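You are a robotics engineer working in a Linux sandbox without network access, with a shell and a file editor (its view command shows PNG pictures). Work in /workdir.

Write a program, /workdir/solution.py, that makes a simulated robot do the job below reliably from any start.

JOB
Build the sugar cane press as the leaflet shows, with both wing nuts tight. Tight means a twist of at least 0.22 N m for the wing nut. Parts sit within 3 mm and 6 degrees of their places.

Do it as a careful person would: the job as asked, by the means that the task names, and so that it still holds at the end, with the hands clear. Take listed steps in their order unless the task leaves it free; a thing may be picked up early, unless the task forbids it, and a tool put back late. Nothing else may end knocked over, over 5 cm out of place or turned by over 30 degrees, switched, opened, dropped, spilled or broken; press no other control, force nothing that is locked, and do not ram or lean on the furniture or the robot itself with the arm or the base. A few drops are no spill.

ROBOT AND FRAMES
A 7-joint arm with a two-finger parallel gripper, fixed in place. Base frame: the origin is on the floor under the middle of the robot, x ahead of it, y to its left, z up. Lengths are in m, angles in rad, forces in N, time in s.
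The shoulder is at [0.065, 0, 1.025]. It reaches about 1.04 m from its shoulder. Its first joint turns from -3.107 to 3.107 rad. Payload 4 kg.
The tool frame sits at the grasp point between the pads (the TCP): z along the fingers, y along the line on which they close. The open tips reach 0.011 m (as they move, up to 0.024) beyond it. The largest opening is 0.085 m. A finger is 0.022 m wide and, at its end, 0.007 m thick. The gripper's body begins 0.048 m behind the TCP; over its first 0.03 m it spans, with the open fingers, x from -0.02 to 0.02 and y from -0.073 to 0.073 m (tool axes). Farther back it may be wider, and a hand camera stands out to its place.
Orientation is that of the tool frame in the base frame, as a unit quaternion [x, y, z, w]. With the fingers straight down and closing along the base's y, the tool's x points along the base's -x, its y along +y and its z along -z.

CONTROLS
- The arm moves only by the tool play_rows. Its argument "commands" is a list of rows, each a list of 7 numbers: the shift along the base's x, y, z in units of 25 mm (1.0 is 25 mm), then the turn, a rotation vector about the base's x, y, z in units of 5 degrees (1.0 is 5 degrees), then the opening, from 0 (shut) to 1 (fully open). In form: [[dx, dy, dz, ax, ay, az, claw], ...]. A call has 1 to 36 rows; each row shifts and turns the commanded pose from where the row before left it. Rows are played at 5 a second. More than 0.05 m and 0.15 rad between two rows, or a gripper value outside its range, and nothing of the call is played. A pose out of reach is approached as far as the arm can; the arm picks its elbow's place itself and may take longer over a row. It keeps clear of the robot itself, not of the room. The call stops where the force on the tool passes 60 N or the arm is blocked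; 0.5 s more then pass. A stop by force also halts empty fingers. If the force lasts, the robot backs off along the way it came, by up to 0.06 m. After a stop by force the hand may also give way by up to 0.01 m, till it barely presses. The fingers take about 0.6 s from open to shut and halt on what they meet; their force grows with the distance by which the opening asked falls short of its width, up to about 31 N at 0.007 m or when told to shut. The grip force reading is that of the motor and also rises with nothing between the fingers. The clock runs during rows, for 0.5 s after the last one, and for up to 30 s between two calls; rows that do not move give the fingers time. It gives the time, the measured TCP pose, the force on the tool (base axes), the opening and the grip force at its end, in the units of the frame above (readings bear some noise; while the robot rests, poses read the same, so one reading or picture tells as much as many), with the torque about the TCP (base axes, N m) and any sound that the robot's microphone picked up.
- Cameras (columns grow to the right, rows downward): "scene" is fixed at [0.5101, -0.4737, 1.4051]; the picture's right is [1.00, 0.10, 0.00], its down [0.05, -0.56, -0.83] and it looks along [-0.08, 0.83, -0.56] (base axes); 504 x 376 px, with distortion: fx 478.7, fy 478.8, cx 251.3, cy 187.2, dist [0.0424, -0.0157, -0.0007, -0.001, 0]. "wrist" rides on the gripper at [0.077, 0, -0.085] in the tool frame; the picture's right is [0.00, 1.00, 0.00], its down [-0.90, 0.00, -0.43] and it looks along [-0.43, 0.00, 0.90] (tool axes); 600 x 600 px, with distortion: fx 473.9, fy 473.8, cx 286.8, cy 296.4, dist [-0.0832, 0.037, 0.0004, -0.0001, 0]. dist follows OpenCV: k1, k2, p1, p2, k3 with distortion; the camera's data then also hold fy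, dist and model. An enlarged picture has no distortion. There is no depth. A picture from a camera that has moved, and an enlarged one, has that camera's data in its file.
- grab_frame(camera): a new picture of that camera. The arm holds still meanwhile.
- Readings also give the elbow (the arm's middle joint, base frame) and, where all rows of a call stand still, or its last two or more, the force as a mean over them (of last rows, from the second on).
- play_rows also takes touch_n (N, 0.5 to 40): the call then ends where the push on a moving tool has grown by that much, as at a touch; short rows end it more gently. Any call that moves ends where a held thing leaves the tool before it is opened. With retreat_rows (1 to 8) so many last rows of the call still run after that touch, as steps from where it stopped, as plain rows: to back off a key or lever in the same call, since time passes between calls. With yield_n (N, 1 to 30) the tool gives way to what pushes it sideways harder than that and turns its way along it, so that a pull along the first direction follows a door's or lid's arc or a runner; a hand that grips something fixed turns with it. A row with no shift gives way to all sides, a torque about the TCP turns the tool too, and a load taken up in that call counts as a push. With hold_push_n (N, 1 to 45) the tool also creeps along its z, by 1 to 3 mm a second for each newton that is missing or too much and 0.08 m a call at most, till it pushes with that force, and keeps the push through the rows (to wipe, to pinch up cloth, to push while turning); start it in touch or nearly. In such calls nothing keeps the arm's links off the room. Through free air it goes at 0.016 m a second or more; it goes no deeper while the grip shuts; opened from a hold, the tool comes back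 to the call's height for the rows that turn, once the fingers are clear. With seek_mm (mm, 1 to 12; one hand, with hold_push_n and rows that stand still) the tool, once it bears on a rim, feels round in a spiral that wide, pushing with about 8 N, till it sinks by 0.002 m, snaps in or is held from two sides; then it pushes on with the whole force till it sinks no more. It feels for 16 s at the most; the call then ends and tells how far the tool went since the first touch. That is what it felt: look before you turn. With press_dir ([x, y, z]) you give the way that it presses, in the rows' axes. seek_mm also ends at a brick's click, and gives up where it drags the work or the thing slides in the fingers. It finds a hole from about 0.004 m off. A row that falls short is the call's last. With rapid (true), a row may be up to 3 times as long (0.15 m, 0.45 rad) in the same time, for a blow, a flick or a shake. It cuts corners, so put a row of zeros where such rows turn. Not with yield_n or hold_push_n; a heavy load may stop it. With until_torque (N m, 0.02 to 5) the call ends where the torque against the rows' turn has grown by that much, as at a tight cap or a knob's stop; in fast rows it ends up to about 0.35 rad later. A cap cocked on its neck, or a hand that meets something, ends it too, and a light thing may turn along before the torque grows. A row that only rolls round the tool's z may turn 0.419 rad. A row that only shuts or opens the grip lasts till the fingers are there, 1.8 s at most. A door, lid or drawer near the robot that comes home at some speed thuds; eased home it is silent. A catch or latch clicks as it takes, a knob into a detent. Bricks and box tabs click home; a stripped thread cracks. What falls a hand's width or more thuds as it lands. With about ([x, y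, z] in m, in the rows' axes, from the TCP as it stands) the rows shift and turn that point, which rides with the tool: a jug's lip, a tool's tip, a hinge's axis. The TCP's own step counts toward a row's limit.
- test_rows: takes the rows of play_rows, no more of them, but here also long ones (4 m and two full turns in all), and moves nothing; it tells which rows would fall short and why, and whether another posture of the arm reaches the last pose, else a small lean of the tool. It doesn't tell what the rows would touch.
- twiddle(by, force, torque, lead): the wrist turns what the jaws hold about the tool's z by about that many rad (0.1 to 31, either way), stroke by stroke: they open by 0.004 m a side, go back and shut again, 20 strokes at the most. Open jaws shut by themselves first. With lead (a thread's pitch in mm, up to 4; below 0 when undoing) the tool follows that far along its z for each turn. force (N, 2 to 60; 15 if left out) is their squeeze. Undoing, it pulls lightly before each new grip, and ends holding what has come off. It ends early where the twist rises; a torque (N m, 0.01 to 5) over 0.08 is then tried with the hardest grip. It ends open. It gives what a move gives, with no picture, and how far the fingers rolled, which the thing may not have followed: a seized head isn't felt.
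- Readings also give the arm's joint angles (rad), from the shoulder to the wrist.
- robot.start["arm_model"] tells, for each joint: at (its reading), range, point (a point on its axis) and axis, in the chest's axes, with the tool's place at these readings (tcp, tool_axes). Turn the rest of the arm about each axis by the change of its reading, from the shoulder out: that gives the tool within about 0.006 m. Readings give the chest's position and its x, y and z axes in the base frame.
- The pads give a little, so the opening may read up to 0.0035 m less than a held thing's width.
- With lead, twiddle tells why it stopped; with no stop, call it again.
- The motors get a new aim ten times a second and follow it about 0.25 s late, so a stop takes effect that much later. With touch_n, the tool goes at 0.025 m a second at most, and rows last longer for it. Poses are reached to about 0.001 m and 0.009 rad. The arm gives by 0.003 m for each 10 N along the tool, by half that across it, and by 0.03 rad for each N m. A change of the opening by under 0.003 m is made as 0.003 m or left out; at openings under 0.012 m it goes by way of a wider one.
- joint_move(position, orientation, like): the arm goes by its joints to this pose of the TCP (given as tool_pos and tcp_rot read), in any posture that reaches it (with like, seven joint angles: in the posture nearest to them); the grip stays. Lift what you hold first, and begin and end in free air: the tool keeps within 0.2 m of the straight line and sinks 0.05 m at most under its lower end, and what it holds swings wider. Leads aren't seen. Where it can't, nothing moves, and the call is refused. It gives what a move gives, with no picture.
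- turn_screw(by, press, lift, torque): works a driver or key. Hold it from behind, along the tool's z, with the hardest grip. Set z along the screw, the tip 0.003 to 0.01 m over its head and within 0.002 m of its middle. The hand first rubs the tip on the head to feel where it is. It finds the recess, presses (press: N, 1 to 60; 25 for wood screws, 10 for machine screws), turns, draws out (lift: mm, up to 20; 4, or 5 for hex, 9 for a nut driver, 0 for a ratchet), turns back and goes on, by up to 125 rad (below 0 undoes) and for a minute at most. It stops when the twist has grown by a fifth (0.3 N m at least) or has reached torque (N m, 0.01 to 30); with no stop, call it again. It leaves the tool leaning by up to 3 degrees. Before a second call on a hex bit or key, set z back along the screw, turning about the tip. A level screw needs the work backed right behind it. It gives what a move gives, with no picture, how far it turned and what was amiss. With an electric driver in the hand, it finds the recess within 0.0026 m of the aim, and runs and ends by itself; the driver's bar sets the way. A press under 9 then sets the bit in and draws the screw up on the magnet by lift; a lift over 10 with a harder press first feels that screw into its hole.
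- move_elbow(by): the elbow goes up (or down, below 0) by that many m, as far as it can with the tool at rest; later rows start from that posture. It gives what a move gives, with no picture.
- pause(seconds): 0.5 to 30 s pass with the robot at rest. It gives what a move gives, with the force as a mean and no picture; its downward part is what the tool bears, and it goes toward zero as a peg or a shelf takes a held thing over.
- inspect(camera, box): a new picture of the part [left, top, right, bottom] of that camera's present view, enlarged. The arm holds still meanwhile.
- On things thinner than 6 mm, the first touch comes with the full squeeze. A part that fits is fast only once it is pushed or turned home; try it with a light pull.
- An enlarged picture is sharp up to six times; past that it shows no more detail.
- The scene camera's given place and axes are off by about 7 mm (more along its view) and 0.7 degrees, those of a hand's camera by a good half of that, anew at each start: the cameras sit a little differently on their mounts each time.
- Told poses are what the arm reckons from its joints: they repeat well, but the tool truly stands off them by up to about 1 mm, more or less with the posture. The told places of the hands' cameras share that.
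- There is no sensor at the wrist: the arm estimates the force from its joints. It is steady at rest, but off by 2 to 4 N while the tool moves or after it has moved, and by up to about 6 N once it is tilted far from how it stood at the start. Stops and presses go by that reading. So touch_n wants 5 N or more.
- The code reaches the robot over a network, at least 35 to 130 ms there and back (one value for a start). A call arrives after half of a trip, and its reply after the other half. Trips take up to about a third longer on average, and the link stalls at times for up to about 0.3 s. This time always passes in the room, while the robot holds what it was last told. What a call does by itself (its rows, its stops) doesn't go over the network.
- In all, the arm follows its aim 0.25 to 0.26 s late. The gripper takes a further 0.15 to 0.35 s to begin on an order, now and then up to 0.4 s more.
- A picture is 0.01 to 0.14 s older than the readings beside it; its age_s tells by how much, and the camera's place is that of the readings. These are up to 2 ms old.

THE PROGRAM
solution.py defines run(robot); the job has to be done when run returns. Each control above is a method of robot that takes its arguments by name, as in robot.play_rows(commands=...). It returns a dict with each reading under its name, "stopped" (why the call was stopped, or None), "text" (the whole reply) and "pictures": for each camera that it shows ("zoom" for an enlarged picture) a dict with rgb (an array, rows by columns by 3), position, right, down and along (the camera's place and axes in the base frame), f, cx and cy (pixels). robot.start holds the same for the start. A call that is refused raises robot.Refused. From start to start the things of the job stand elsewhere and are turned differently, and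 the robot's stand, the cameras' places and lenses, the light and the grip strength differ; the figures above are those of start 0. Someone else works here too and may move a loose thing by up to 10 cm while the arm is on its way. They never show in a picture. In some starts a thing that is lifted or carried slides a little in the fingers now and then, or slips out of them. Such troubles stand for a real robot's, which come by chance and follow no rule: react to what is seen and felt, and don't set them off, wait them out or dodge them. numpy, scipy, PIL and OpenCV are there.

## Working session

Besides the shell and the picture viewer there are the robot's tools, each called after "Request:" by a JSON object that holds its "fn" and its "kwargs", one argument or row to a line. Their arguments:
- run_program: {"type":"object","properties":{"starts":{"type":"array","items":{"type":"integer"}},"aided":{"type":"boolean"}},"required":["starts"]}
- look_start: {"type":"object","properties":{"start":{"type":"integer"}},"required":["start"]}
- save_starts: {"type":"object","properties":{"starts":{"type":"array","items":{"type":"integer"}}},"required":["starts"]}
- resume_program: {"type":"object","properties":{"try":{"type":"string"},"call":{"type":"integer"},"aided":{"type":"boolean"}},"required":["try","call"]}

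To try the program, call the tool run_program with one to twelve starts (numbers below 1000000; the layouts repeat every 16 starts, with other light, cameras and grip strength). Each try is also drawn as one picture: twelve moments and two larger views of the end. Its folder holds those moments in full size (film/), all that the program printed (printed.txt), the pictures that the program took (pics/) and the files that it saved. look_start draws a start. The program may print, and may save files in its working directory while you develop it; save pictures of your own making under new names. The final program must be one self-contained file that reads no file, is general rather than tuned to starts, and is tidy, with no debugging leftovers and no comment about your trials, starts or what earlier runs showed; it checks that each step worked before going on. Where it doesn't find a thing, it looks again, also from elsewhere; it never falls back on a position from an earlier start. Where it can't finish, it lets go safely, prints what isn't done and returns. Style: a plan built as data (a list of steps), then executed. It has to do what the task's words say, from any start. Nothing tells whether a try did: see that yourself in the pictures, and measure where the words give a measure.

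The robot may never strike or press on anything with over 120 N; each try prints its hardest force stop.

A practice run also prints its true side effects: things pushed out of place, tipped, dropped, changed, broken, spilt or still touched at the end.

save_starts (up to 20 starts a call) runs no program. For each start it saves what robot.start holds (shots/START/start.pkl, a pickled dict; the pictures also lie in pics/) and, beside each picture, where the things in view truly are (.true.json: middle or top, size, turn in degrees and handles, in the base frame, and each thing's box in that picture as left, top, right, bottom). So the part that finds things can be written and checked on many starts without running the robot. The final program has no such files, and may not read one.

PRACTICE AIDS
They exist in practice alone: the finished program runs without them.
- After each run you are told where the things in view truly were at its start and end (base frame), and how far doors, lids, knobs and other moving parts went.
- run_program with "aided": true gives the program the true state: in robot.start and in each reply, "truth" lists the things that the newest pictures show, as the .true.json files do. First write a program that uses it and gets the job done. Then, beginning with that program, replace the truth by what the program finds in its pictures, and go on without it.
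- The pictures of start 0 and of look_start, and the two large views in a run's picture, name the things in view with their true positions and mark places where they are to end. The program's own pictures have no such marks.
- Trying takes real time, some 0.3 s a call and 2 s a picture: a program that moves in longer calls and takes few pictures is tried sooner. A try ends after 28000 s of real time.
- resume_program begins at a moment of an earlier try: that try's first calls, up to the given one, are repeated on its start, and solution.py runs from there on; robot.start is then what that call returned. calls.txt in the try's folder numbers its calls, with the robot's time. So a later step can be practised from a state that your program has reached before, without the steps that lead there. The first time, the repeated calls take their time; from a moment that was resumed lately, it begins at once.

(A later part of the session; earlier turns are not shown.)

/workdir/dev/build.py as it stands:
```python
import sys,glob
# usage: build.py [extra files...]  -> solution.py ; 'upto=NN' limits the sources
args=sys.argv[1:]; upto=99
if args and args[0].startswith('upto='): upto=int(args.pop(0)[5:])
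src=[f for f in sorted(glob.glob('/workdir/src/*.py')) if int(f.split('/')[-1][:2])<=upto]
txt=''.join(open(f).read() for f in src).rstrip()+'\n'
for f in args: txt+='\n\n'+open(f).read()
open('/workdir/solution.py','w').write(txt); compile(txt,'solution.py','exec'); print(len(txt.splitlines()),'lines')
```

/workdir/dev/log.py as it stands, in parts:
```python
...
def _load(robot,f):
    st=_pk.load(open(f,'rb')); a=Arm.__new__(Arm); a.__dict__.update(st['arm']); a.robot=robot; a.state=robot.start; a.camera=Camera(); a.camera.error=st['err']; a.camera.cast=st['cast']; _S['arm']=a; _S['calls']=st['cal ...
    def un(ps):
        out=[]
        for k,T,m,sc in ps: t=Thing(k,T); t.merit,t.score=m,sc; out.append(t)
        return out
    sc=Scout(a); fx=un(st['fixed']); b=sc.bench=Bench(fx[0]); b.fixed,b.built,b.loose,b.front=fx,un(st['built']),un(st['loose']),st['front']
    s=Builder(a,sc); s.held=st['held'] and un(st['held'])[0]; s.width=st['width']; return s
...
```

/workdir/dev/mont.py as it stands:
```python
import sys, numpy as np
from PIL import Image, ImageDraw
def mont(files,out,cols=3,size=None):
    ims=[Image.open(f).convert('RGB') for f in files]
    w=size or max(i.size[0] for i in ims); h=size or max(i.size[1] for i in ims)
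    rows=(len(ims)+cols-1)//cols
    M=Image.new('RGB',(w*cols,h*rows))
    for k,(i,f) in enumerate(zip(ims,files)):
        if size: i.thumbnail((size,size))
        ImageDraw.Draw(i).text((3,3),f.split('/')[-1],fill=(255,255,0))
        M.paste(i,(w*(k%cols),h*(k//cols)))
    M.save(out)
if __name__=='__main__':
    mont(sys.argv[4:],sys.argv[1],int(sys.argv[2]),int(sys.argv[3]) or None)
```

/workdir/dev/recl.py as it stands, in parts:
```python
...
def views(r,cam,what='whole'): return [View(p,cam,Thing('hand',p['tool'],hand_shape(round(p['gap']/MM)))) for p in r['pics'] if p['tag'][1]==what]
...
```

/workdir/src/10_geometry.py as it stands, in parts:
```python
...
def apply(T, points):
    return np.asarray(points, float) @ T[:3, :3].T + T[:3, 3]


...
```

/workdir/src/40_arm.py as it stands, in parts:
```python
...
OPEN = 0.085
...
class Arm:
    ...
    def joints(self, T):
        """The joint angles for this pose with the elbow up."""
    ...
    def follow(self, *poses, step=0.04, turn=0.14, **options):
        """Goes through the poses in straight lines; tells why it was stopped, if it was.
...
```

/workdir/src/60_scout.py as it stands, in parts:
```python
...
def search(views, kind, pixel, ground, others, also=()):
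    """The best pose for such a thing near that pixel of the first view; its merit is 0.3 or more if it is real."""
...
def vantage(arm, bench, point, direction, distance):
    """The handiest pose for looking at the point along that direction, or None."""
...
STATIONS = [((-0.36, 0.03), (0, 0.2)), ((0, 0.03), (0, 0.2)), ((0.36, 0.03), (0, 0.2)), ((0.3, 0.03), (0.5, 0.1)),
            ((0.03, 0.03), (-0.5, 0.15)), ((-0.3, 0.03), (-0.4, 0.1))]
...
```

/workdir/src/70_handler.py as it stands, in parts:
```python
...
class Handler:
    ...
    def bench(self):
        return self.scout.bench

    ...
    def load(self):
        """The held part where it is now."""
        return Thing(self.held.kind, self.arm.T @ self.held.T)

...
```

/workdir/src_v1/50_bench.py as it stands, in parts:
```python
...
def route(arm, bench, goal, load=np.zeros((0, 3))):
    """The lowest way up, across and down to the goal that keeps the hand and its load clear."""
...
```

View /workdir/runs/037_start32/film.png

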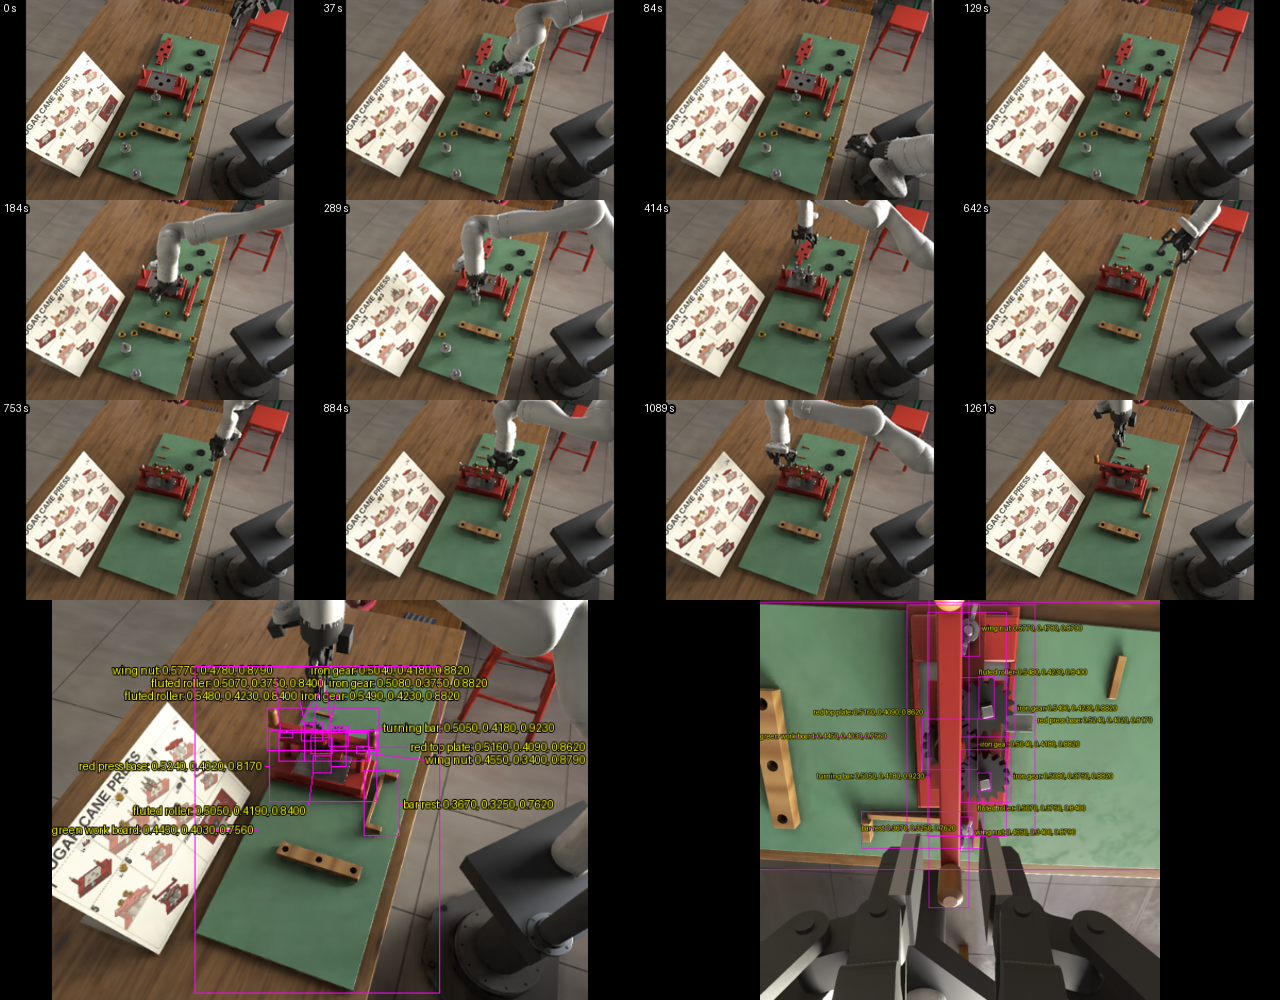

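```bash
cd /workdir && awk '/== fit the back roller/,/== fit the left roller/' runs/037_start34/printed.txt | cut -c1-200
```

```text
[174s c160] == fit the back roller
[182s c168]   study roller score 0.49 moved 0.2 tilt 0 [-263.8 -177.7  -12. ] yaw 58.7 lean [-0.1  0.4]
[182s c168]   plan w9.6 play 6.0 lean 0 up None 0.4s
[185s c170]    pick roller 0.52 shift [-0.3 -0.3  0. ] turn [-0.1  0.3 -1.9]
[188s c172]    guarded8 free left [-0.1 -0.4 -0.3] F [1.2 0.3 0.3]
[192s c176]    load 0.54 gap 9.2 shift [ 0.8  0.4 -3.3] turn [ 0.3 -0.8 -0.4]
[195s c178]    load 0.55 gap 9.2 shift [-0.3  0.7  0. ] turn [-0.7 -0.1 -0.2]
[195s c179]    track_base base 0.64 shift [-0.1  0.4 -0. ] turn [0.  0.  0.1]
[197s c181]    load 0.51 gap 9.2 shift [ 0.1 -0.2 -0.1] turn [0.2 0.1 0. ]
[197s c182]    track_base base 0.64 shift [ 0.4 -0.2 -0. ] turn [0. 0. 0.]
[202s c184]    guarded9 free left [0.4 0.5 6.3] F [ 0.7 -0.2 -0.9]
[220s c185]    SEEK [ 0.5  0.9 -0.7]
[221s c186]    SHORT [ 0.2  0.3 -3.1] [ 0.9  0.7  0.2  1.2 -0.1  1.2  0.1]
[223s c188]    load 0.55 gap 9.2 shift [-0.2 -0.2  0. ] turn [ 0.4 -0.2  0.8]
[223s c189]    track_base base 0.65 shift [-0.1  0.2 -0. ] turn [ 0.  0. -0.]
[224s c191]    load 0.52 gap 9.2 shift [-0.6  0.  -0.3] turn [ 0.2 -0.1  0.5]
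[224s c192]    track_base base 0.65 shift [ 0.2 -0.2 -0. ] turn [0. 0. 0.]
[230s c194]    guarded9 free left [-0.3 -0.8  6.1] F [ 1.9  0.1 -2.2]
[247s c195]    SEEK [ 1.   0.7 -1. ]
[249s c196]    SHORT [-0.2  0.2 -2.8] [ 0.9  0.7  0.2  1.2 -0.1  1.2  0.1]
To fit the back roller: the roller does not go in.
[249s c196] !! recover
[250s c198]    load 0.52 gap 9.2 shift [ 0.5 -0.3  0.1] turn [ 0.2 -0.   0.3]
[254s c200]    load 0.57 gap 9.2 shift [-0.5  0.4 -0.2] turn [-0.5 -0.3 -0.3]
[258s c202]    guarded6 free left [-0.3  0.3  5.6] F [ 1.3  0.6 -1. ]
[261s c205]   put [190.  37.  -0.] yaw -14.1 lean [-0.  0.]
[263s c208]    in place: None
[269s c210]    call joint_move stop:  F [ 1.3 -0.3 -1.8] gap 84.7 q3 -0.02 
[281s c218]    call joint_move stop:  F [-0.1 -1.2 -0.7] gap 84.7 q3 -0.00 
[281s c219] survey {'bush': 3, 'roller': 3, 'plate': 1, 'bar': 1, 'gear': 3, 'nut': 2}
[291s c232]   study roller score 0.52 moved 1.1 tilt 0 [189.1  37.6   0. ] yaw 77.3 lean [-0.1 -0. ]
[291s c232]   plan w9.6 play 6.0 lean 0 up None 0.3s
[294s c234]    pick roller 0.51 shift [-0.3 -0.5  0. ] turn [ 0.4 -0.1 -0.2]
[297s c236]    guarded8 free left [-0.2 -0.1 -0.8] F [ 0.4 -0.9  0.4]
[301s c240]    load 0.59 gap 9.7 shift [ 0.3  0.4 -0.3] turn [ 0.2  0.2 -0.2]
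[304s c242]    load 0.56 gap 9.2 shift [ 1.  -1.5 -3.2] turn [-0.1 -0.6  0.5]
[304s c243]    track_base base 0.65 shift [ 0.1 -0.3 -0. ] turn [ 0.  0. -0.]
[305s c245]    load 0.51 gap 9.2 shift [0.  1.3 0.3] turn [ 0.5 -0.6 -1.1]
[305s c246]    track_base base 0.64 shift [-0.1  0.4 -0. ] turn [0. 0. 0.]
[312s c249]    guarded9 free left [ 0.7 -0.5  6.6] F [ 0.3  0.9 -2.4]
[329s c250]    SEEK [ 0.5  0.2 -1.1]
[331s c251]    SHORT [-0.3 -1.2 -4.2] [ 0.8  0.7  0.   1.2 -0.   1.2 -0. ]
[332s c253]    load 0.55 gap 9.2 shift [-0.2  0.2 -0.1] turn [0.  0.3 0.9]
[332s c254]    track_base base 0.66 shift [ 0.1 -0.1 -0. ] turn [ 0.  0. -0.]
[334s c256]    load 0.51 gap 9.2 shift [-0.1  0.3 -0.1] turn [-0.  -0.4  0.5]
[334s c257]    track_base base 0.64 shift [ 0.2 -0.1 -0. ] turn [ 0.  0. -0.]
[340s c259]    guarded9 free left [0.1 0.5 5.8] F [ 0.8  1.  -1. ]
[357s c260]    SEEK [ 0.2 -0.1 -0.8]
[359s c261]    SHORT [-0.8 -0.1 -2.8] [ 0.8  0.7  0.   1.2  0.   1.2 -0. ]
To fit the back roller: the roller does not go in.
[359s c261] !! recover
[360s c263]    load 0.52 gap 9.2 shift [-0.2  0.  -0.1] turn [-0.2  0.1  0.3]
[364s c265]    load 0.56 gap 9.2 shift [-0.7 -0.1 -0.1] turn [-0.1 -0.8  0.2]
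[368s c267]    guarded6 free left [ 0.3 -0.4  5.5] F [ 0.7  0.3 -1.9]
[371s c270]   put [190.  37.  -0.] yaw 65.9 lean [-0.  0.]
[374s c273]    placed roller 0.05 fill 0.57 shown 1.00
[374s c273]    in place: None
[381s c275]    call joint_move stop:  F [ 1.6 -0.5 -0.3] gap 85.1 q3 0.02 
[393s c284]    call joint_move stop:  F [ 1.1  0.  -1.2] gap 85.1 q3 0.02 
[393s c285] survey {'bush': 3, 'roller': 3, 'plate': 1, 'bar': 1, 'gear': 3, 'nut': 2}
[400s c291]   study roller score 0.47 moved 1.3 tilt 0 [191.3  37.7   0. ] yaw 66.5 lean [ 0.3 -0.1]
[400s c291]   plan w9.6 play 6.0 lean 0 up None 0.3s
[404s c293]    pick roller 0.51 shift [-0.5  0.4  0. ] turn [0.3 0.1 2.1]
[407s c295]    guarded8 free left [ 0.1  0.1 -0.5] F [ 0.6 -0.1  1.1]
[410s c299]    load 0.56 gap 9.7 shift [ 0.4  0.4 -0.2] turn [ 0.2 -0.2  0. ]
[413s c301]    load 0.55 gap 9.7 shift [-0.1 -0.4 -0.3] turn [0.3 0.3 0.4]
[413s c302]    track_base base 0.66 shift [-0. -0. -0.] turn [ 0.  0. -0.]
[415s c304]    load 0.51 gap 9.7 shift [ 0.1  0.2 -0.1] turn [ 0.3 -0.5  0.3]
[415s c305]    track_base base 0.64 shift [-0.1  0.1 -0. ] turn [0. 0. 0.]
[421s c308]    guarded9 free left [1.8 0.6 3.8] F [-0.1 -1.1 -0.5]
[425s c312]    placed roller 0.54 fill 0.96 shown 1.00
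[425s c312]    in place: [0.7 0.9 0. ] yaw 92.0 lean [0.2 0.2]
[425s c312] == fit the left roller
```

```bash
cd /workdir && awk '/== fit the right roller/,/== fit the top plate/' runs/037_start36/printed.txt | cut -c1-200
```

```text
[245s c245] == fit the right roller
[252s c251]   study roller score 0.50 moved 2.1 tilt 0 [-370.  -132.9    0. ] yaw 121.2 lean [-0.1 -0.2]
[252s c251]   plan w9.6 play 6.0 lean 0 up None 0.3s
[255s c253]    pick roller 0.53 shift [-0.8  0.4  0. ] turn [0.2 0.2 4.5]
[258s c255]    guarded8 free left [ 0.  -0.2 -0.5] F [-0.2  0.   0.8]
[261s c259]    load 0.56 gap 9.7 shift [ 1.9 -0.5 -3.4] turn [ 0.4 -1.1 -0. ]
[265s c261]    load 0.52 gap 9.7 shift [-0.7 -0.2 -0. ] turn [-0.1 -0.1  0.4]
[265s c262]    track_base base 0.63 shift [-0.  -0.3  0. ] turn [ 0. -0. -0.]
[267s c264]    load 0.49 gap 9.7 shift [-0.  -0.2  0.1] turn [-0.4  0.4 -0.4]
[267s c265]    track_base base 0.63 shift [-0.3  0.2 -0. ] turn [ 0.  0. -0.]
[272s c267]    guarded9 free left [-0.1  0.7  6.5] F [-0.2  2.1 -2.1]
[289s c268]    SEEK [ 1.1  0.3 -0.6]
[293s c269]    SHORT [-0.3  0.  -3.4] [ 0.9  0.6 -0.1  1.2  0.1  1.3 -0.1]
[294s c271]    load 0.51 gap 9.2 shift [-0.3  0.2  0. ] turn [ 0.  -0.7 -0.5]
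[294s c272]    track_base base 0.64 shift [-0.2 -0.3 -0. ] turn [-0.  0.  0.]
[296s c274]    load 0.51 gap 9.2 shift [-0.   0.2 -0.1] turn [ 0.1  0.2 -0.6]
[296s c275]    track_base base 0.59 shift [ 0.5  0.7 -0. ] turn [ 0. -0.  0.]
[301s c277]    guarded9 free left [ 0.1 -0.6  6.2] F [-1.2 -0.1 -1.8]
[318s c278]    SEEK [ 0.3  1.  -0.9]
[322s c279]    SHORT [-0.7 -0.2 -3.1] [ 0.9  0.6 -0.1  1.2  0.1  1.3 -0.1]
To fit the right roller: the roller does not go in.
[322s c279] !! recover
[322s c281]    load 0.53 gap 9.2 shift [-0.1 -0.1  0.1] turn [-0.  -0.4 -0.3]
[326s c283]    load 0.58 gap 9.2 shift [-0.3 -0.1 -0.2] turn [-0.   0.2 -0.1]
[330s c285]    guarded6 free left [0.2 0.4 5.6] F [-0.3  0.7 -1.5]
[333s c288]   put [130.  37.  -0.] yaw 86.5 lean [-0.  0.]
[335s c291]    in place: None
[338s c301]   scan -nut[-29, -137, 8]t90m0.36 +nut[-106, 250, 1]t128m0.24 +nut[-58, 242, 3]t85m0.24
[343s c302]    call play_rows stop: stopped in row 7: the arm was blocked (arm near the robot's body); the commanded pose is n F [-1.4 -1.7  1. ] gap 85.3 q3 0.18 
To fit the right roller: the hand was stopped on its way.
[343s c302] !! recover
[346s c305]    SHORT [ 0.4 -0.3 -3.2] [ 1.6  0.2  0.2  1.5  0.5  1.2 -1.5]
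[348s c308]    in place: None
[351s c309]    call play_rows stop: stopped in row 7: the arm was blocked (arm near the robot's body); the commanded pose is n F [-2.6  1.1  0. ] gap 85.3 q3 0.09 
To fit the right roller: the hand was stopped on its way.
[351s c309] !! recover
[357s c315]    in place: None
[362s c317]    call joint_move stop:  F [-3.9 -0.1  3.2] gap 85.3 q3 -0.10 
[366s c334]   scan -nut[-58, 242, 3]t85m0.24
[380s c346] survey {'bush': 3, 'bar': 1, 'gear': 3, 'nut': 3, 'plate': 1, 'roller': 1}
[387s c352]   study roller score 0.43 moved 0.4 tilt 0 [129.6  37.4   0. ] yaw 81.9 lean [0.2 0.1]
[387s c352]   plan w9.6 play 6.0 lean 0 up None 0.3s
[391s c354]    pick roller 0.52 shift [ 0.1 -0.1  0. ] turn [-0.3  0.2  2.8]
[394s c356]    guarded8 free left [ 0.4 -0.1  0. ] F [-1.2  0.   0.2]
[398s c360]    load 0.58 gap 9.7 shift [-0.1 -0.6 -0.3] turn [-0.2 -0.6 -0.6]
[401s c362]    load 0.51 gap 9.7 shift [ 0.  -0.  -0.3] turn [-0.1 -0.2 -0.2]
[401s c363]    track_base base 0.62 shift [-0.3 -0.8 -0. ] turn [-0.  0.  0.]
[402s c365]    load 0.52 gap 9.2 shift [ 0.2 -0.  -0.2] turn [ 0.3 -0.1 -0.5]
[402s c366]    track_base base 0.62 shift [ 0.3  0.6 -0. ] turn [ 0.  0. -0.]
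[408s c369]    guarded9 free left [ 0.2 -0.2  3.9] F [-1.5  0.5 -2.8]
[412s c373]    placed roller 0.52 fill 0.98 shown 0.97
[412s c373]    in place: [0.9 0.4 0. ] yaw 88.9 lean [-0.2 -0.2]
[412s c373] == fit the top plate
```

```bash
cd /workdir && python3 dev/mont.py /tmp/m.png 3 520 runs/037_start34/v0991_load.jpg runs/037_start33/v0936_load.jpg runs/037_start32/v1005_load.jpg runs/037_start34/v0176_load.jpg runs/037_start34/v0299_load.jpg runs/037_start36/v0259_load.jpg; ls runs/037_start34 | grep -v jpg | head -50; ls runs/037_start34/pics | head -5; grep -h "load" runs/037_*/printed.txt | awk '{print}' | python3 -c "
import sys,re
for l in sys.stdin:
    m=re.search(r'shift \[(.*?)\] turn \[(.*?)\]',l)
    s=[float(x) for x in m.group(1).split()]; t=[float(x) for x in m.group(2).split()]
    if max(map(abs,s))>2 or max(map(abs,t))>3: print(l.strip())
"
```

```text
calls.txt
ck102.pkl
ck129.pkl
ck160.pkl
ck312.pkl
ck342.pkl
ck375.pkl
ck398.pkl
ck424.pkl
ck457.pkl
ck494.pkl
ck603.pkl
ck711.pkl
ck73.pkl
ck789.pkl
ck867.pkl
ck896.pkl
ck925.pkl
ck976.pkl
film
film.png
pics
printed.txt
rc196.pkl
rc261.pkl
solution.py
views.pkl
000_scene.json
000_scene.png
000_wrist.json
000_wrist.png
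003_zoom.json
[328s c345]    load 0.55 gap 9.4 shift [ 1.3  1.7 -3.2] turn [-1.  -0.6  2. ]
[758s c684]    load 0.62 gap 12.1 shift [ 0.4 -1.3 -0.3] turn [-3.5  2.1 -0.6]
[271s c291]    load 0.55 gap 9.1 shift [ 2.1 -1.   6.1] turn [1.5 6.2 0.7]
[363s c362]    load 0.58 gap 9.1 shift [ 1.4  1.8 -2.6] turn [ 0.2 -0.7  2.1]
[459s c430]    load 0.72 gap 29.6 shift [-2.2  0.6  3.6] turn [ 0.7 -1.3  0.2]
[1179s c936]    load 0.78 gap 18.1 shift [2.4 0.5 8.5] turn [ 3.6 -0.7  0. ]
[192s c176]    load 0.54 gap 9.2 shift [ 0.8  0.4 -3.3] turn [ 0.3 -0.8 -0.4]
[304s c242]    load 0.56 gap 9.2 shift [ 1.  -1.5 -3.2] turn [-0.1 -0.6  0.5]
[658s c509]    load 0.50 gap 12.1 shift [-2.2  0.6  3.3] turn [ 4.4 -3.6 -0.7]
[703s c539]    load 0.63 gap 20.0 shift [ 0.3  0.5 -1. ] turn [-2.8  4.5 -4.7]
[1384s c991]    load 0.80 gap 18.0 shift [-4.2  0.3  8.6] turn [-3.4 -1.2 -0.1]
[261s c259]    load 0.56 gap 9.7 shift [ 1.9 -0.5 -3.4] turn [ 0.4 -1.1 -0. ]
[708s c604]    load 0.54 gap 12.0 shift [-0.8  2.4  1.1] turn [-0.1 -0.6  0.4]
[779s c658]    load 0.52 gap 12.0 shift [ 0.5 -0.9  1. ] turn [-3.8  2.3 -1.8]
```

View /tmp/m.png

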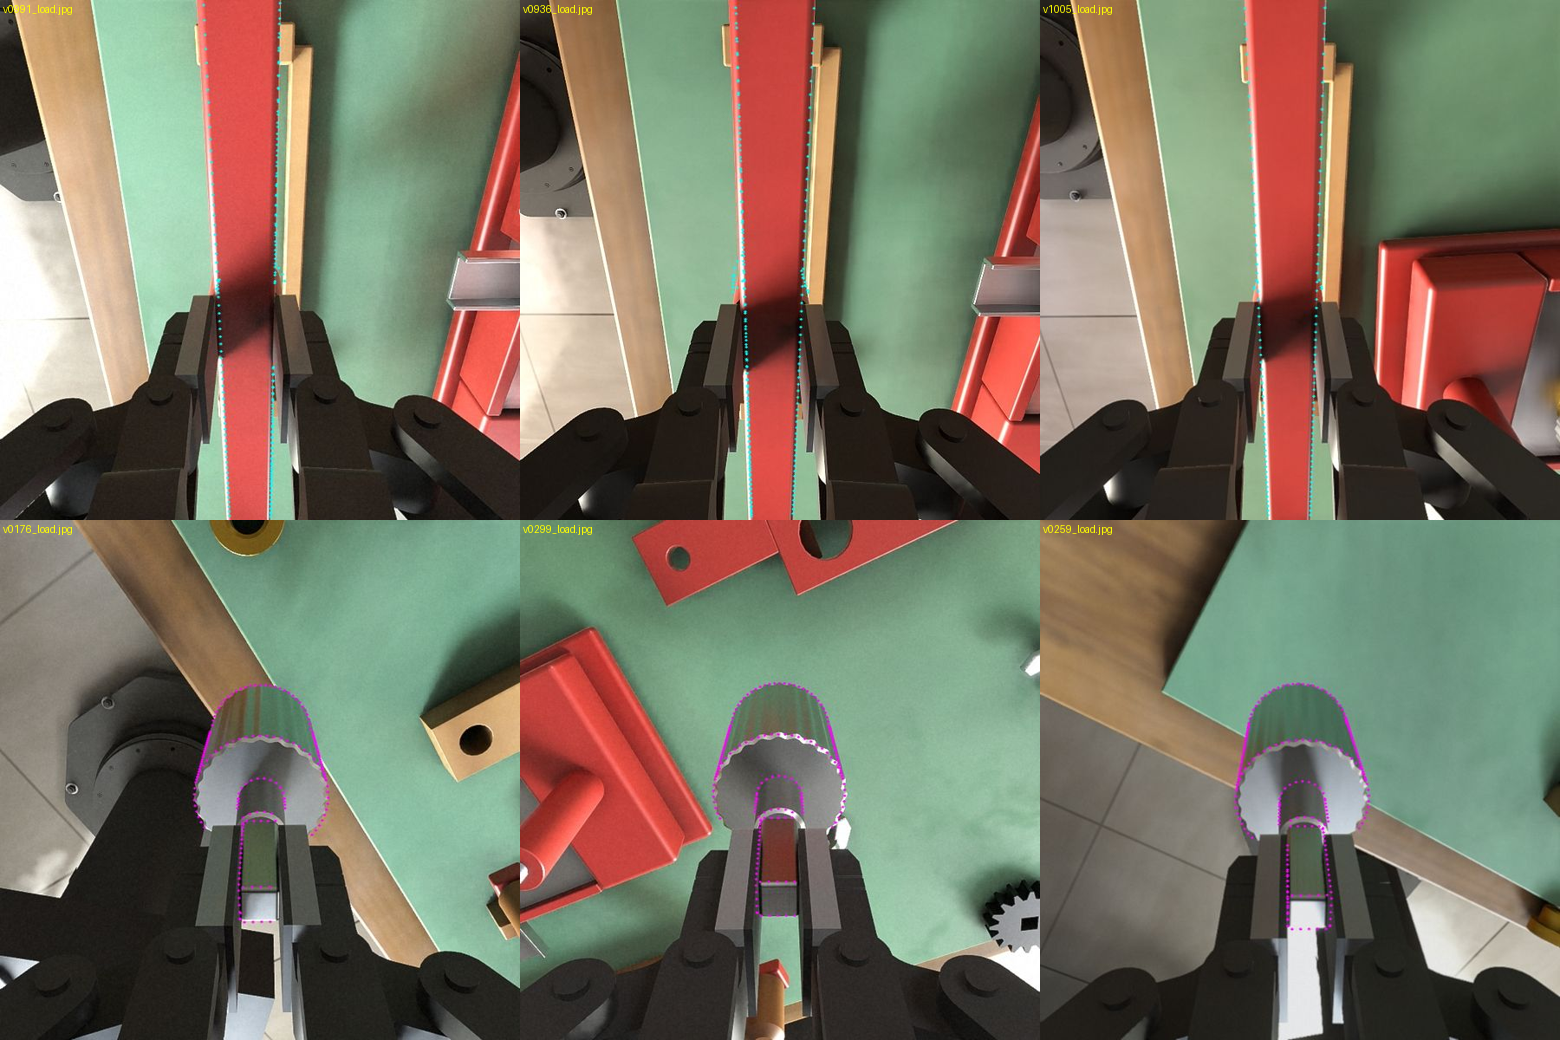

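```bash
cd /workdir && sed -n '286,312p' runs/037_start36/calls.txt | cut -c1-420; python3 - <<'E'
import pickle,numpy as np
np.set_printoptions(precision=3,suppress=True)
v=pickle.load(open('/workdir/runs/037_start36/views.pkl','rb'))
for c,f,cen,told,T,gap in v:
    if 286<c<320: print(c,T[:3,3],T[:3,2])
E
awk '/== put on the left wing nut/,/== put on the right/' runs/037_start32/printed.txt | cut -c1-200; head -40 runs/037_start32/printed.txt | cut -c1-400
```

```text
286 331.0 s play_rows
287 332.1 s play_rows
288 333.1 s play_rows
289 335.0 s play_rows
290 335.1 s inspect
291 335.2 s inspect
292 338.0 s play_rows
293 338.1 s inspect
294 338.3 s inspect
295 338.5 s inspect
296 338.9 s inspect
297 339.2 s inspect
298 339.6 s inspect
299 339.9 s inspect
300 340.4 s inspect
301 340.8 s inspect
302 343.0 s play_rows
303 343.8 s play_rows
304 344.8 s play_rows
305 345.7 s play_rows
306 348.4 s play_rows
307 348.5 s inspect
308 348.6 s inspect
309 351.3 s play_rows
310 352.1 s play_rows
311 353.3 s play_rows
312 354.2 s play_rows
290 [0.424 0.414 0.998] [-0.056  0.258 -0.964]
291 [0.424 0.414 0.998] [-0.056  0.258 -0.964]
293 [0.319 0.394 0.996] [ 0.53   0.127 -0.838]
294 [0.319 0.394 0.996] [ 0.53   0.127 -0.838]
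295 [0.319 0.394 0.996] [ 0.53   0.127 -0.838]
296 [0.319 0.394 0.996] [ 0.53   0.127 -0.838]
297 [0.319 0.394 0.996] [ 0.53   0.127 -0.838]
298 [0.319 0.394 0.996] [ 0.53   0.127 -0.838]
299 [0.319 0.394 0.996] [ 0.53   0.127 -0.838]
300 [0.319 0.394 0.996] [ 0.53   0.127 -0.838]
301 [0.319 0.394 0.996] [ 0.53   0.127 -0.838]
307 [0.42  0.423 1.002] [ 0.003  0.137 -0.991]
308 [0.42  0.423 1.002] [ 0.003  0.137 -0.991]
314 [0.42  0.424 1.   ] [ 0.004  0.134 -0.991]
315 [0.42  0.424 1.   ] [ 0.004  0.134 -0.991]
318 [0.169 0.341 0.994] [ 0.471  0.292 -0.832]
[607s c565] == put on the left wing nut
[616s c578]   study nut score 0.24 moved 9.4 tilt 114 [ -24.8 -112.6   12.9] yaw -170.1 lean [-113.9   -0.3]
To put on the left wing nut: there is no way to take the nut.
[616s c578] !! recover
[640s c583]    call joint_move stop:  F [-1.6 -0.8 -2.2] gap 84.6 q3 -0.02 
[640s c585]    placed nut 0.09 fill 0.28 shown 1.00
[640s c585]    in place: None
[644s c587]    call joint_move stop:  F [-1.4 -0.7 -2.9] gap 84.6 q3 -0.01 
[654s c602]   scan -nut[-25, -103, 9]t114m0.31
[660s c607]   scan +nut[90, -79, 17]t91m0.24
[660s c607] survey {'bar': 1, 'gear': 3, 'nut': 4}
[671s c620]   study nut score 0.56 moved 0.7 tilt 80 [443.6   5.3  -3.7] yaw -113.9 lean [-62.2 -50.8]
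[671s c620]   plan w11.8 play 6.0 lean 2 up 35 3.0s
[678s c622]    pick nut 0.62 shift [-0.2 -0.1  0. ] turn [-0.2 -0.2  0.9]
[680s c624]    guarded8 free left [-0.1 -0.5 -1. ] F [-1.5  0.6  0.7]
[684s c628]    load 0.57 gap 12.5 shift [-0.3 -0.1 -0. ] turn [ 0.1 -0.3  0.7]
[688s c630]    load 0.56 gap 12.5 shift [ 0.1 -1.1  0.3] turn [-0.2 -0.6 -0.8]
[692s c633]    guarded6 free left [0.7 0.1 3.3] F [-1.6  1.4 -0.3]
[697s c637]   put [170.  19.  -0.] yaw -75.0 lean [-0.  0.]
[705s c646]   study nut score 0.55 moved 2.4 tilt 1 [172.3  19.3   0.2] yaw -72.2 lean [-1.4  0.3]
[705s c646]   plan w37.5 play 6.0 lean 1 up None 1.1s
[711s c648]    pick nut 0.62 shift [ 0.1  0.5 -0. ] turn [0.4 0.2 1.1]
[716s c651]    guarded8 free left [0.4 1.7 1.5] F [ 0.1 -2.7 -1.9]
[719s c655]    load 0.57 gap 37.8 shift [0.3 0.  0.2] turn [1.1 1.5 0.1]
[722s c657]    load 0.54 gap 37.8 shift [-0.1 -0.2  0. ] turn [-0.   0.2 -0.1]
[722s c658]    track_base base 0.59 shift [-0.1 -0.1  0. ] turn [-0.  -0.  -0.1]
[727s c661]    guarded9 free left [-1.1  0.1  2.4] F [-1.   0.7  0.6]
[731s c665]    placed nut 0.57 fill 0.67 shown 1.00
[731s c665]    in place: [-0.4  0.3  0. ] yaw -179.9 lean [-0.9 -0.8]
[731s c665] == put on the right wing nut
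[7s c2]    call joint_move stop:  F [ 1.8 -0.5 -1.6] gap 85.0 q3 -0.01 
[10s c5]    call joint_move stop:  F [-0.2  1.7 -0.6] gap 85.0 q3 0.01 
[10s c6]   scan +bar[-2, -105, 38]t0m0.64
[14s c8]   scan +plate[268, 127, 17]t0m0.76
[22s c10]    call joint_move stop:  F [-1.2  1.  -2.8] gap 85.0 q3 0.00 
[30s c15]    call joint_move stop:  F [-0.1  0.7 -0.2] gap 85.0 q3 -0.03 
[37s c20] bearings base [516.1 409.1 758.1] yaw 48.5 lean [0. 0.] cam [ 0.6 -0.3  0.1] [-2.  -1.3  1.1] front 0.199 leaflet ['[-281.8  217.2  -12. ] yaw -1.9 lean [-0.  0.]']
[43s c22]    call joint_move stop:  F [-0.8 -0.4 -3.2] gap 85.0 q3 -0.02 
[43s c31]   scan +bush[-108, -29, 10]t0m0.62 +bush[-252, 82, 10]t1m0.70 +bush[-275, 131, 10]t1m0.69 +bush[-262, -180, 1]t68m0.68 +roller[-425, -2, 64]t1m0.39 +roller[-344, 73, 64]t0m0.38
[48s c32]    call joint_move stop:  F [-1.9  1.4 -2.4] gap 85.0 q3 -0.01 
[48s c43]   scan +bar[-1, -115, 36]t0m0.65 +bush[-194, -169, 10]t2m0.23 +roller[-76, 40, 64]t0m0.43 +gear[204, -156, 6]t0m0.62 +gear[207, -48, 6]t1m0.54
[55s c48]   scan +plate[270, 116, 14]t0m0.76 +gear[332, -83, 8]t5m0.67 +nut[279, -153, 8]t92m0.53 +nut[438, 13, -2]t80m0.45
[66s c57]    call joint_move stop:  F [-2.   0.3 -0.7] gap 85.0 q3 -0.00 
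[66s c64]   scan +bush[5, -166, 10]t2m0.53
[98s c96]    call joint_move stop:  F [-0.2 -0.1 -0.8] gap 85.0 q3 -0.04 
[98s c111]   scan +nut[-13, -82, 15]t67m0.22
[112s c113]    call joint_move stop:  F [-2.4 -0.2 -1.1] gap 85.0 q3 0.04 
[112s c124]   scan +nut[85, -127, 19]t92m0.22 +nut[105, -86, 21]t116m0.28
[123s c126]    call joint_move stop:  F [-0.9  1.1 -1. ] gap 85.0 q3 -0.02 
[123s c135]   scan -nut[85, -127, 19]t92m0.22 +nut[749, -114, 4]t82m0.23
[129s c144]   scan -nut[-13, -82, 15]t67m0.22
[143s c151]    call joint_move stop:  F [-1.  -0.9  0.3] gap 85.0 q3 -0.06 
[157s c173]   scan -nut[105, -86, 21]t116m0.28
[163s c175]    call joint_move stop:  F [-0.2  0.2  0.1] gap 85.0 q3 -0.01 
[173s c185]    call joint_move stop:  F [-2.2 -0.2 -1.3] gap 85.0 q3 0.01 
[181s c195] survey {'bush': 6, 'roller': 3, 'bar': 1, 'gear': 3, 'plate': 1, 'nut': 3}
[181s c195] == fit the lower back bush
[188s c203]   study bush score 0.68 moved 0.5 tilt 0 [-108.7  -29.8    0.1] yaw 45.0 lean [-0.2  0.3]
[188s c203]   plan w30.0 play 6.0 lean 0 up None 0.6s
[191s c205]    pick bush 0.73 shift [-0.4  0.2  0. ] turn [-0.2  0.5 -0. ]
[194s c207]    guarded8 free left [0.2 0.  0.4] F [ 0.6 -0.6  0.9]
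[198s c211]    load 0.60 gap 29.6 shift [-0.1 -0.5 -0.2] turn [-0.2  0.2 -0. ]
[200s c213]    load 0.62 gap 29.6 shift [0.6 0.2 0.2] turn [-0.3  0.9 -0. ]
[200s c214]    track_base base 0.66 shift [-0.1  0.2  0. ] turn [ 0. -0. -0.]
[202s c216]    load 0.64 gap 29.6 shift [-0.7  0.1 -0.5] turn [ 0.2  0.  -0. ]
[202s c217]    track_base base 0.63 shift [ 0.1  0.1 -0. ] turn [ 0.  -0.  -0.1]
[207s c219]    guarded9 free left [-0.1 -0.6  3.4] F [-0.5 -1.7  1.2]
[210s c223]    placed bush 0.69 fill 0.55 shown 0.39
[210s c223]    in place: [-0.2 -0.2  0. ] yaw -14.9 lean [0.3 0.9]
[210s c223] == fit the lower left bush
```

```bash
cd /workdir && cat > dev/t7.py <<'E'
def run(robot):
    b=_load(robot,'/workdir/runs/037_start36/rc279.pkl'); arm=b.arm; b.held=None; arm.asked_gap=OPEN
    print(arm.T, arm.q)
    board=b.bench.board.T
    at,slant=STATIONS[0]
    T = vantage(arm, b.bench, apply(board, [*at, 0]), board[:3, :3] @ [*slant, -1], 0.47)
    np.set_printoptions(precision=3)
    print(T, arm.joints(T))
    way=route(arm,b.bench,T)
    for W in way: print(W[:3,3],W[:3,2],arm.joints(W))
    rows=arm.rows(way,0.04,0.14)
    print(robot.test_rows(commands=rows)['text'])
    print(arm.follow(*way)); print(arm.state['text']); print(robot.start['arm_model'])
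E
python3 dev/build.py dev/log.py dev/t7.py; python3 dev/mont.py /tmp/m.png 4 400 runs/037_start32/v0111_scan.jpg runs/037_start32/v0124_scan.jpg runs/037_start32/v0135_scan.jpg runs/037_start32/v0578_study.jpg runs/037_start32/v0607_scan.jpg runs/037_start36/v0301_scan.jpg runs/037_start36/v0334_scan.jpg runs/037_start32/v0064_scan.jpg
```

```text
2032 lines
```

Request:
{"fn": "resume_program", "kwargs": {
  "try": "037_start36",
  "call": 292
}}

```text
start 36: the program ran to its end; ended at 339 s after 2 calls; force stops 0; side effects: none; picture: runs/038_start36/film.png
truly, at the start (base frame, m): red press base middle [0.367, 0.46, 0.817], turned -52.0 degrees; brass bush middle [0.146, 0.378, 0.753], turned 148.0 degrees; brass bush middle [0.189, 0.792, 0.762], turned -38.0 degrees; fluted roller middle [0.024, 0.575, 0.816], turned -100.0 degrees; iron gear middle [0.579, 0.209, 0.758], turned -86.0 degrees; brass bush middle [0.194, 0.554, 0.762], turned -40.0 degrees; brass bush middle [0.008, 0.707, 0.75], turned 19.0 degrees; fluted roller middle [0.417, 0.594, 0.816], turned 138.0 degrees; iron gear middle [0.513, 0.052, 0.758], turned -121.0 degrees; brass bush middle [0.229, 0.661, 0.762], turned -113.0 degrees; brass bush middle [0.242, 0.752, 0.762], turned -32.0 degrees; fluted roller middle [0.304, 0.649, 0.816], turned 135.0 degrees; iron gear middle [0.659, 0.105, 0.758], turned -119.0 degrees; red top plate middle [0.646, 0.282, 0.766], turned -46.0 degrees; turning bar middle [0.293, 0.32, 0.787], turned -46.0 degrees; wing nut middle [0.457, 0.142, 0.76], turned 4.0 degrees
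truly, at the end (base frame, m): red press base middle [0.367, 0.46, 0.817], turned -52.0 degrees; brass bush middle [0.147, 0.377, 0.753], turned 148.0 degrees; brass bush middle [0.189, 0.792, 0.762], turned -38.0 degrees; fluted roller middle [0.493, 0.329, 0.816], turned -142.0 degrees; iron gear middle [0.579, 0.209, 0.758], turned -86.0 degrees; brass bush middle [0.008, 0.707, 0.75], turned 19.0 degrees; fluted roller middle [0.386, 0.476, 0.84], turned 127.0 degrees; iron gear middle [0.513, 0.052, 0.758], turned -121.0 degrees; brass bush middle [0.381, 0.431, 0.784], turned -29.0 degrees; fluted roller middle [0.343, 0.48, 0.84], turned 139.0 degrees; red top plate middle [0.646, 0.283, 0.766], turned -46.0 degrees; turning bar middle [0.293, 0.32, 0.787], turned -46.0 degrees; wing nut middle [0.455, 0.142, 0.76], turned 4.0 degrees; wing nut middle [0.465, 0.263, 0.76], turned 8.0 degrees; bar rest middle [0.296, 0.322, 0.762], turned -46.0 degrees; green work board middle [0.377, 0.399, 0.756], turned -46.0 degrees
0.517  0.181 -0.837] [ 1.44   0.193  0.     1.635  0.58   1.103 -1.571]
[0.246 0.459 1.099] [ 0.51   0.207 -0.835] [ 1.5    0.219  0.     1.603  0.583  1.112 -1.551]
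[0.221 0.481 1.099] [ 0.502  0.234 -0.833] [ 1.556  0.248  0.     1.567  0.587  1.12  -1.528]
[0.197 0.503 1.099] [ 0.494  0.26  -0.83 ] [ 1.609  0.281  0.     1.526  0.591  1.128 -1.502]
[0.172 0.524 1.099] [ 0.486  0.287 -0.826] [ 1.658  0.316  0.     1.481  0.596  1.135 -1.471]
[0.148 0.546 1.099] [ 0.478  0.313 -0.821] [ 1.703  0.354  0.     1.43   0.602  1.142 -1.437]
[0.124 0.568 1.099] [ 0.47   0.339 -0.815] [ 1.746  0.395  0.     1.375  0.608  1.15  -1.398]
[0.099 0.59  1.099] [ 0.461  0.365 -0.809] [ 1.785  0.438  0.     1.314  0.614  1.159 -1.355]
[0.075 0.611 1.099] [ 0.453  0.39  -0.802] [ 1.821  0.484  0.     1.247  0.621  1.17  -1.308]
every row is in reach
[339s c280]    call play_rows stop: stopped in row 3: the arm was blocked; the commanded pose is now the measured one F [-3.9 -0.2  1.3] gap 85.3 q3 0.29 
stopped in row 3: the arm was blocked; the commanded pose is now the measured one
time_s: 339.1
tool_pos: [0.3192, 0.3935, 1.0159]
tcp_rot: [0.958, -0.033, 0.275, -0.072]
ft_force: [-3.9, -0.2, 1.3]
ft_torque: [-0.06, -0.45, 0.04]
finger_gap: 0.0853
grip_force: 0.1
joint angles: [1.541, 0.234, 0.286, 1.873, 0.595, 0.831, -1.703]
elbow: [0.069, 0.0991, 1.4341]
joints allow a turn about the tool's z of: [0.0, -5.061]
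the forearm leant on something, up to 41 N
chest position: [-0.0, 0.0001, 1.0247]
chest axes: [[1.0, 0.0, 0.0], [0.0, 1.0, 0.0], [0.0, 0.0, 1.0]]
hardest press of base, trunk or arm so far: 42 N
stops so far: 2
stopped in row 3: the arm was blocked; the commanded pose is now the measured one
{'at': [1.36223, 0.233, -0.60842, 1.52088, 0.13387, 1.42942, 1.16466], 'range': [[-3.05433, 3.05433], [-2.19911, 2.19911], [-3.05433, 3.05433], [0.03491, 2.53073], [-3.05433, 3.05433], [-2.04204, 2.04204], [-3.05433, 3.05433]], 'point': [[0.06, 0.0, -0.1284], [0.0653, -0.0011, 0.0], [0.0816, 0.0451, 0.2047], [0.0858, 0.0902, 0.4102], [-0.0016, 0.2774, 0.3817], [-0.0431, 0.3737, 0.3668], [-0.0433, 0.3737, 0.1994]], 'axis': [[0.0, 0.0, 1.0], [-0.9783, 0.2071, 0.0], [-0.0478, -0.2259, -0.973], [-0.918, -0.3741, 0.1319], [0.3909, -0.9096, 0.1407], [-0.9187, -0.3948, -0.0002], [-0.0001, -0.0002, 1.0]], 'slides': [False, False, False, False, False, False, False], 'tcp': [-0.0433, 0.3737, 0.0573], 'tool_axes': [[-1.0, 0.0003, -0.0001], [0.0003, 1.0, 0.0002], [0.0001, 0.0002, -1.0]]}
```

View /tmp/m.png

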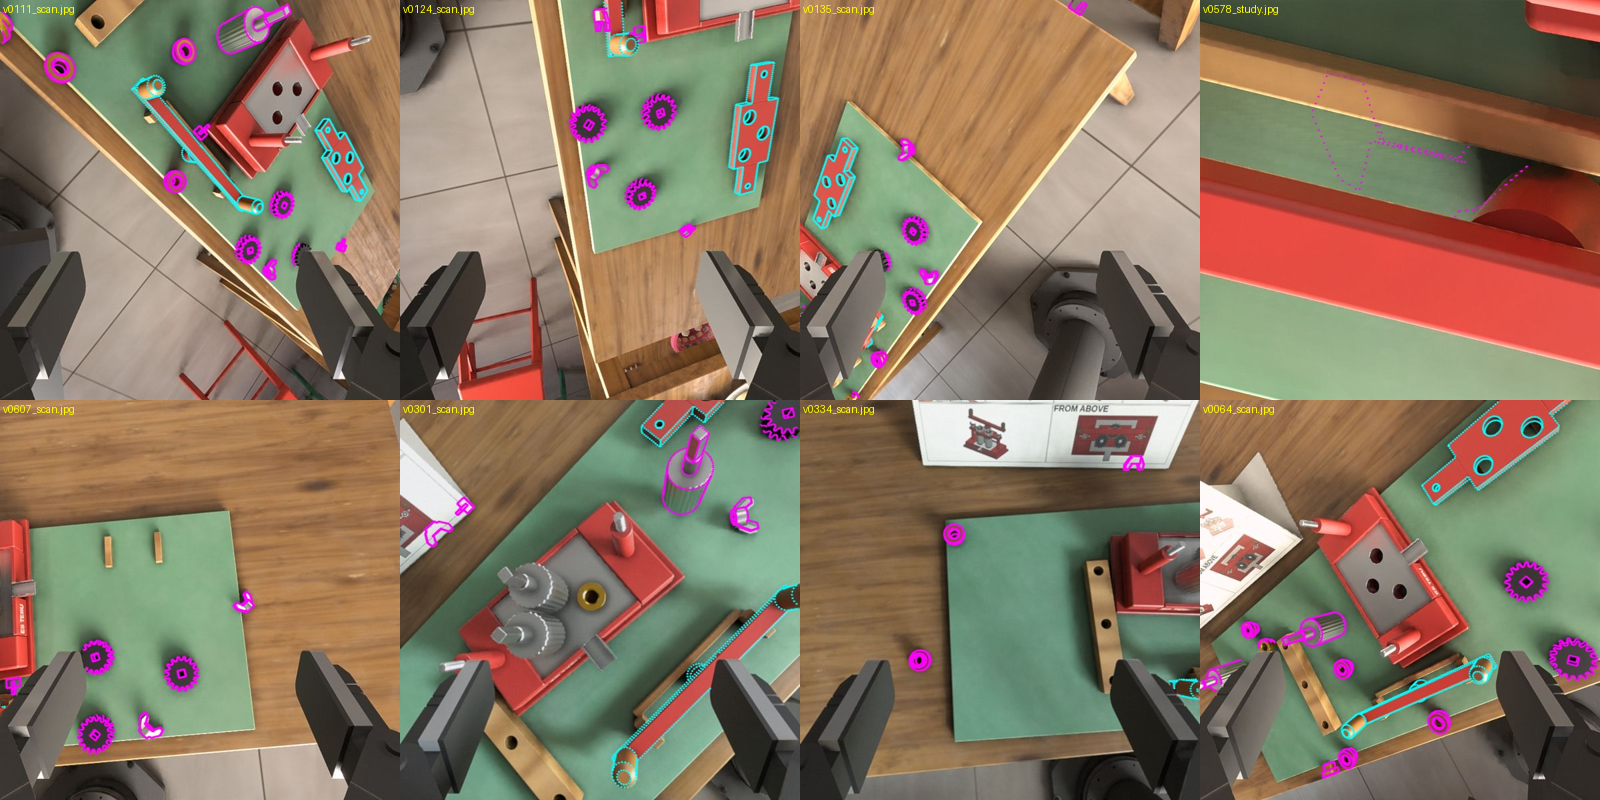

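```bash
cd /workdir && cat runs/038_start36/printed.txt | head -30; ls runs/038_start36/film runs/037_start36/film; grep -c "leant" runs/037_*/printed.txt
```

```text
[[ 0.8 -0.   0.5  0.3]
 [-0.1 -1.   0.1  0.4]
 [ 0.5 -0.2 -0.8  1. ]
 [ 0.   0.   0.   1. ]] [ 1.5  0.3  0.3  1.9  0.6  0.8 -1.8]
[[ 0.62   0.641  0.453  0.075]
 [ 0.509 -0.767  0.39   0.611]
 [ 0.598 -0.011 -0.802  1.099]
 [ 0.     0.     0.     1.   ]] [ 1.821  0.484  0.     1.247  0.621  1.17  -1.308]
[0.319 0.394 1.03 ] [ 0.532  0.127 -0.837] [ 1.311  0.213  0.     1.844  0.661  0.902 -1.753]
[0.319 0.394 1.064] [ 0.532  0.127 -0.837] [ 1.311  0.178  0.     1.768  0.613  0.99  -1.672]
[0.319 0.394 1.099] [ 0.532  0.127 -0.837] [ 1.311  0.152  0.     1.686  0.577  1.08  -1.601]
[0.295 0.416 1.099] [ 0.525  0.154 -0.837] [ 1.377  0.171  0.     1.663  0.578  1.092 -1.587]
[0.27  0.437 1.099] [ 0.517  0.181 -0.837] [ 1.44   0.193  0.     1.635  0.58   1.103 -1.571]
[0.246 0.459 1.099] [ 0.51   0.207 -0.835] [ 1.5    0.219  0.     1.603  0.583  1.112 -1.551]
[0.221 0.481 1.099] [ 0.502  0.234 -0.833] [ 1.556  0.248  0.     1.567  0.587  1.12  -1.528]
[0.197 0.503 1.099] [ 0.494  0.26  -0.83 ] [ 1.609  0.281  0.     1.526  0.591  1.128 -1.502]
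[0.172 0.524 1.099] [ 0.486  0.287 -0.826] [ 1.658  0.316  0.     1.481  0.596  1.135 -1.471]
[0.148 0.546 1.099] [ 0.478  0.313 -0.821] [ 1.703  0.354  0.     1.43   0.602  1.142 -1.437]
[0.124 0.568 1.099] [ 0.47   0.339 -0.815] [ 1.746  0.395  0.     1.375  0.608  1.15  -1.398]
[0.099 0.59  1.099] [ 0.461  0.365 -0.809] [ 1.785  0.438  0.     1.314  0.614  1.159 -1.355]
[0.075 0.611 1.099] [ 0.453  0.39  -0.802] [ 1.821  0.484  0.     1.247  0.621  1.17  -1.308]
every row is in reach
[339s c280]    call play_rows stop: stopped in row 3: the arm was blocked; the commanded pose is now the measured one F [-3.9 -0.2  1.3] gap 85.3 q3 0.29 
stopped in row 3: the arm was blocked; the commanded pose is now the measured one
time_s: 339.1
tool_pos: [0.3192, 0.3935, 1.0159]
tcp_rot: [0.958, -0.033, 0.275, -0.072]
ft_force: [-3.9, -0.2, 1.3]
ft_torque: [-0.06, -0.45, 0.04]
finger_gap: 0.0853
runs/037_start36/film:
00_0s.png
01_51s.png
02_90s.png
03_145s.png
04_205s.png
05_335s.png
06_467s.png
07_679s.png
08_797s.png
09_981s.png
10_1148s.png
11_1352s.png

runs/038_start36/film:
00_0s.png
01_21s.png
02_45s.png
03_67s.png
04_83s.png
05_108s.png
06_128s.png
07_162s.png
08_193s.png
09_231s.png
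10_289s.png
11_339s.png
runs/037_start32/printed.txt:0
runs/037_start33/printed.txt:0
runs/037_start34/printed.txt:0
runs/037_start36/printed.txt:0
```

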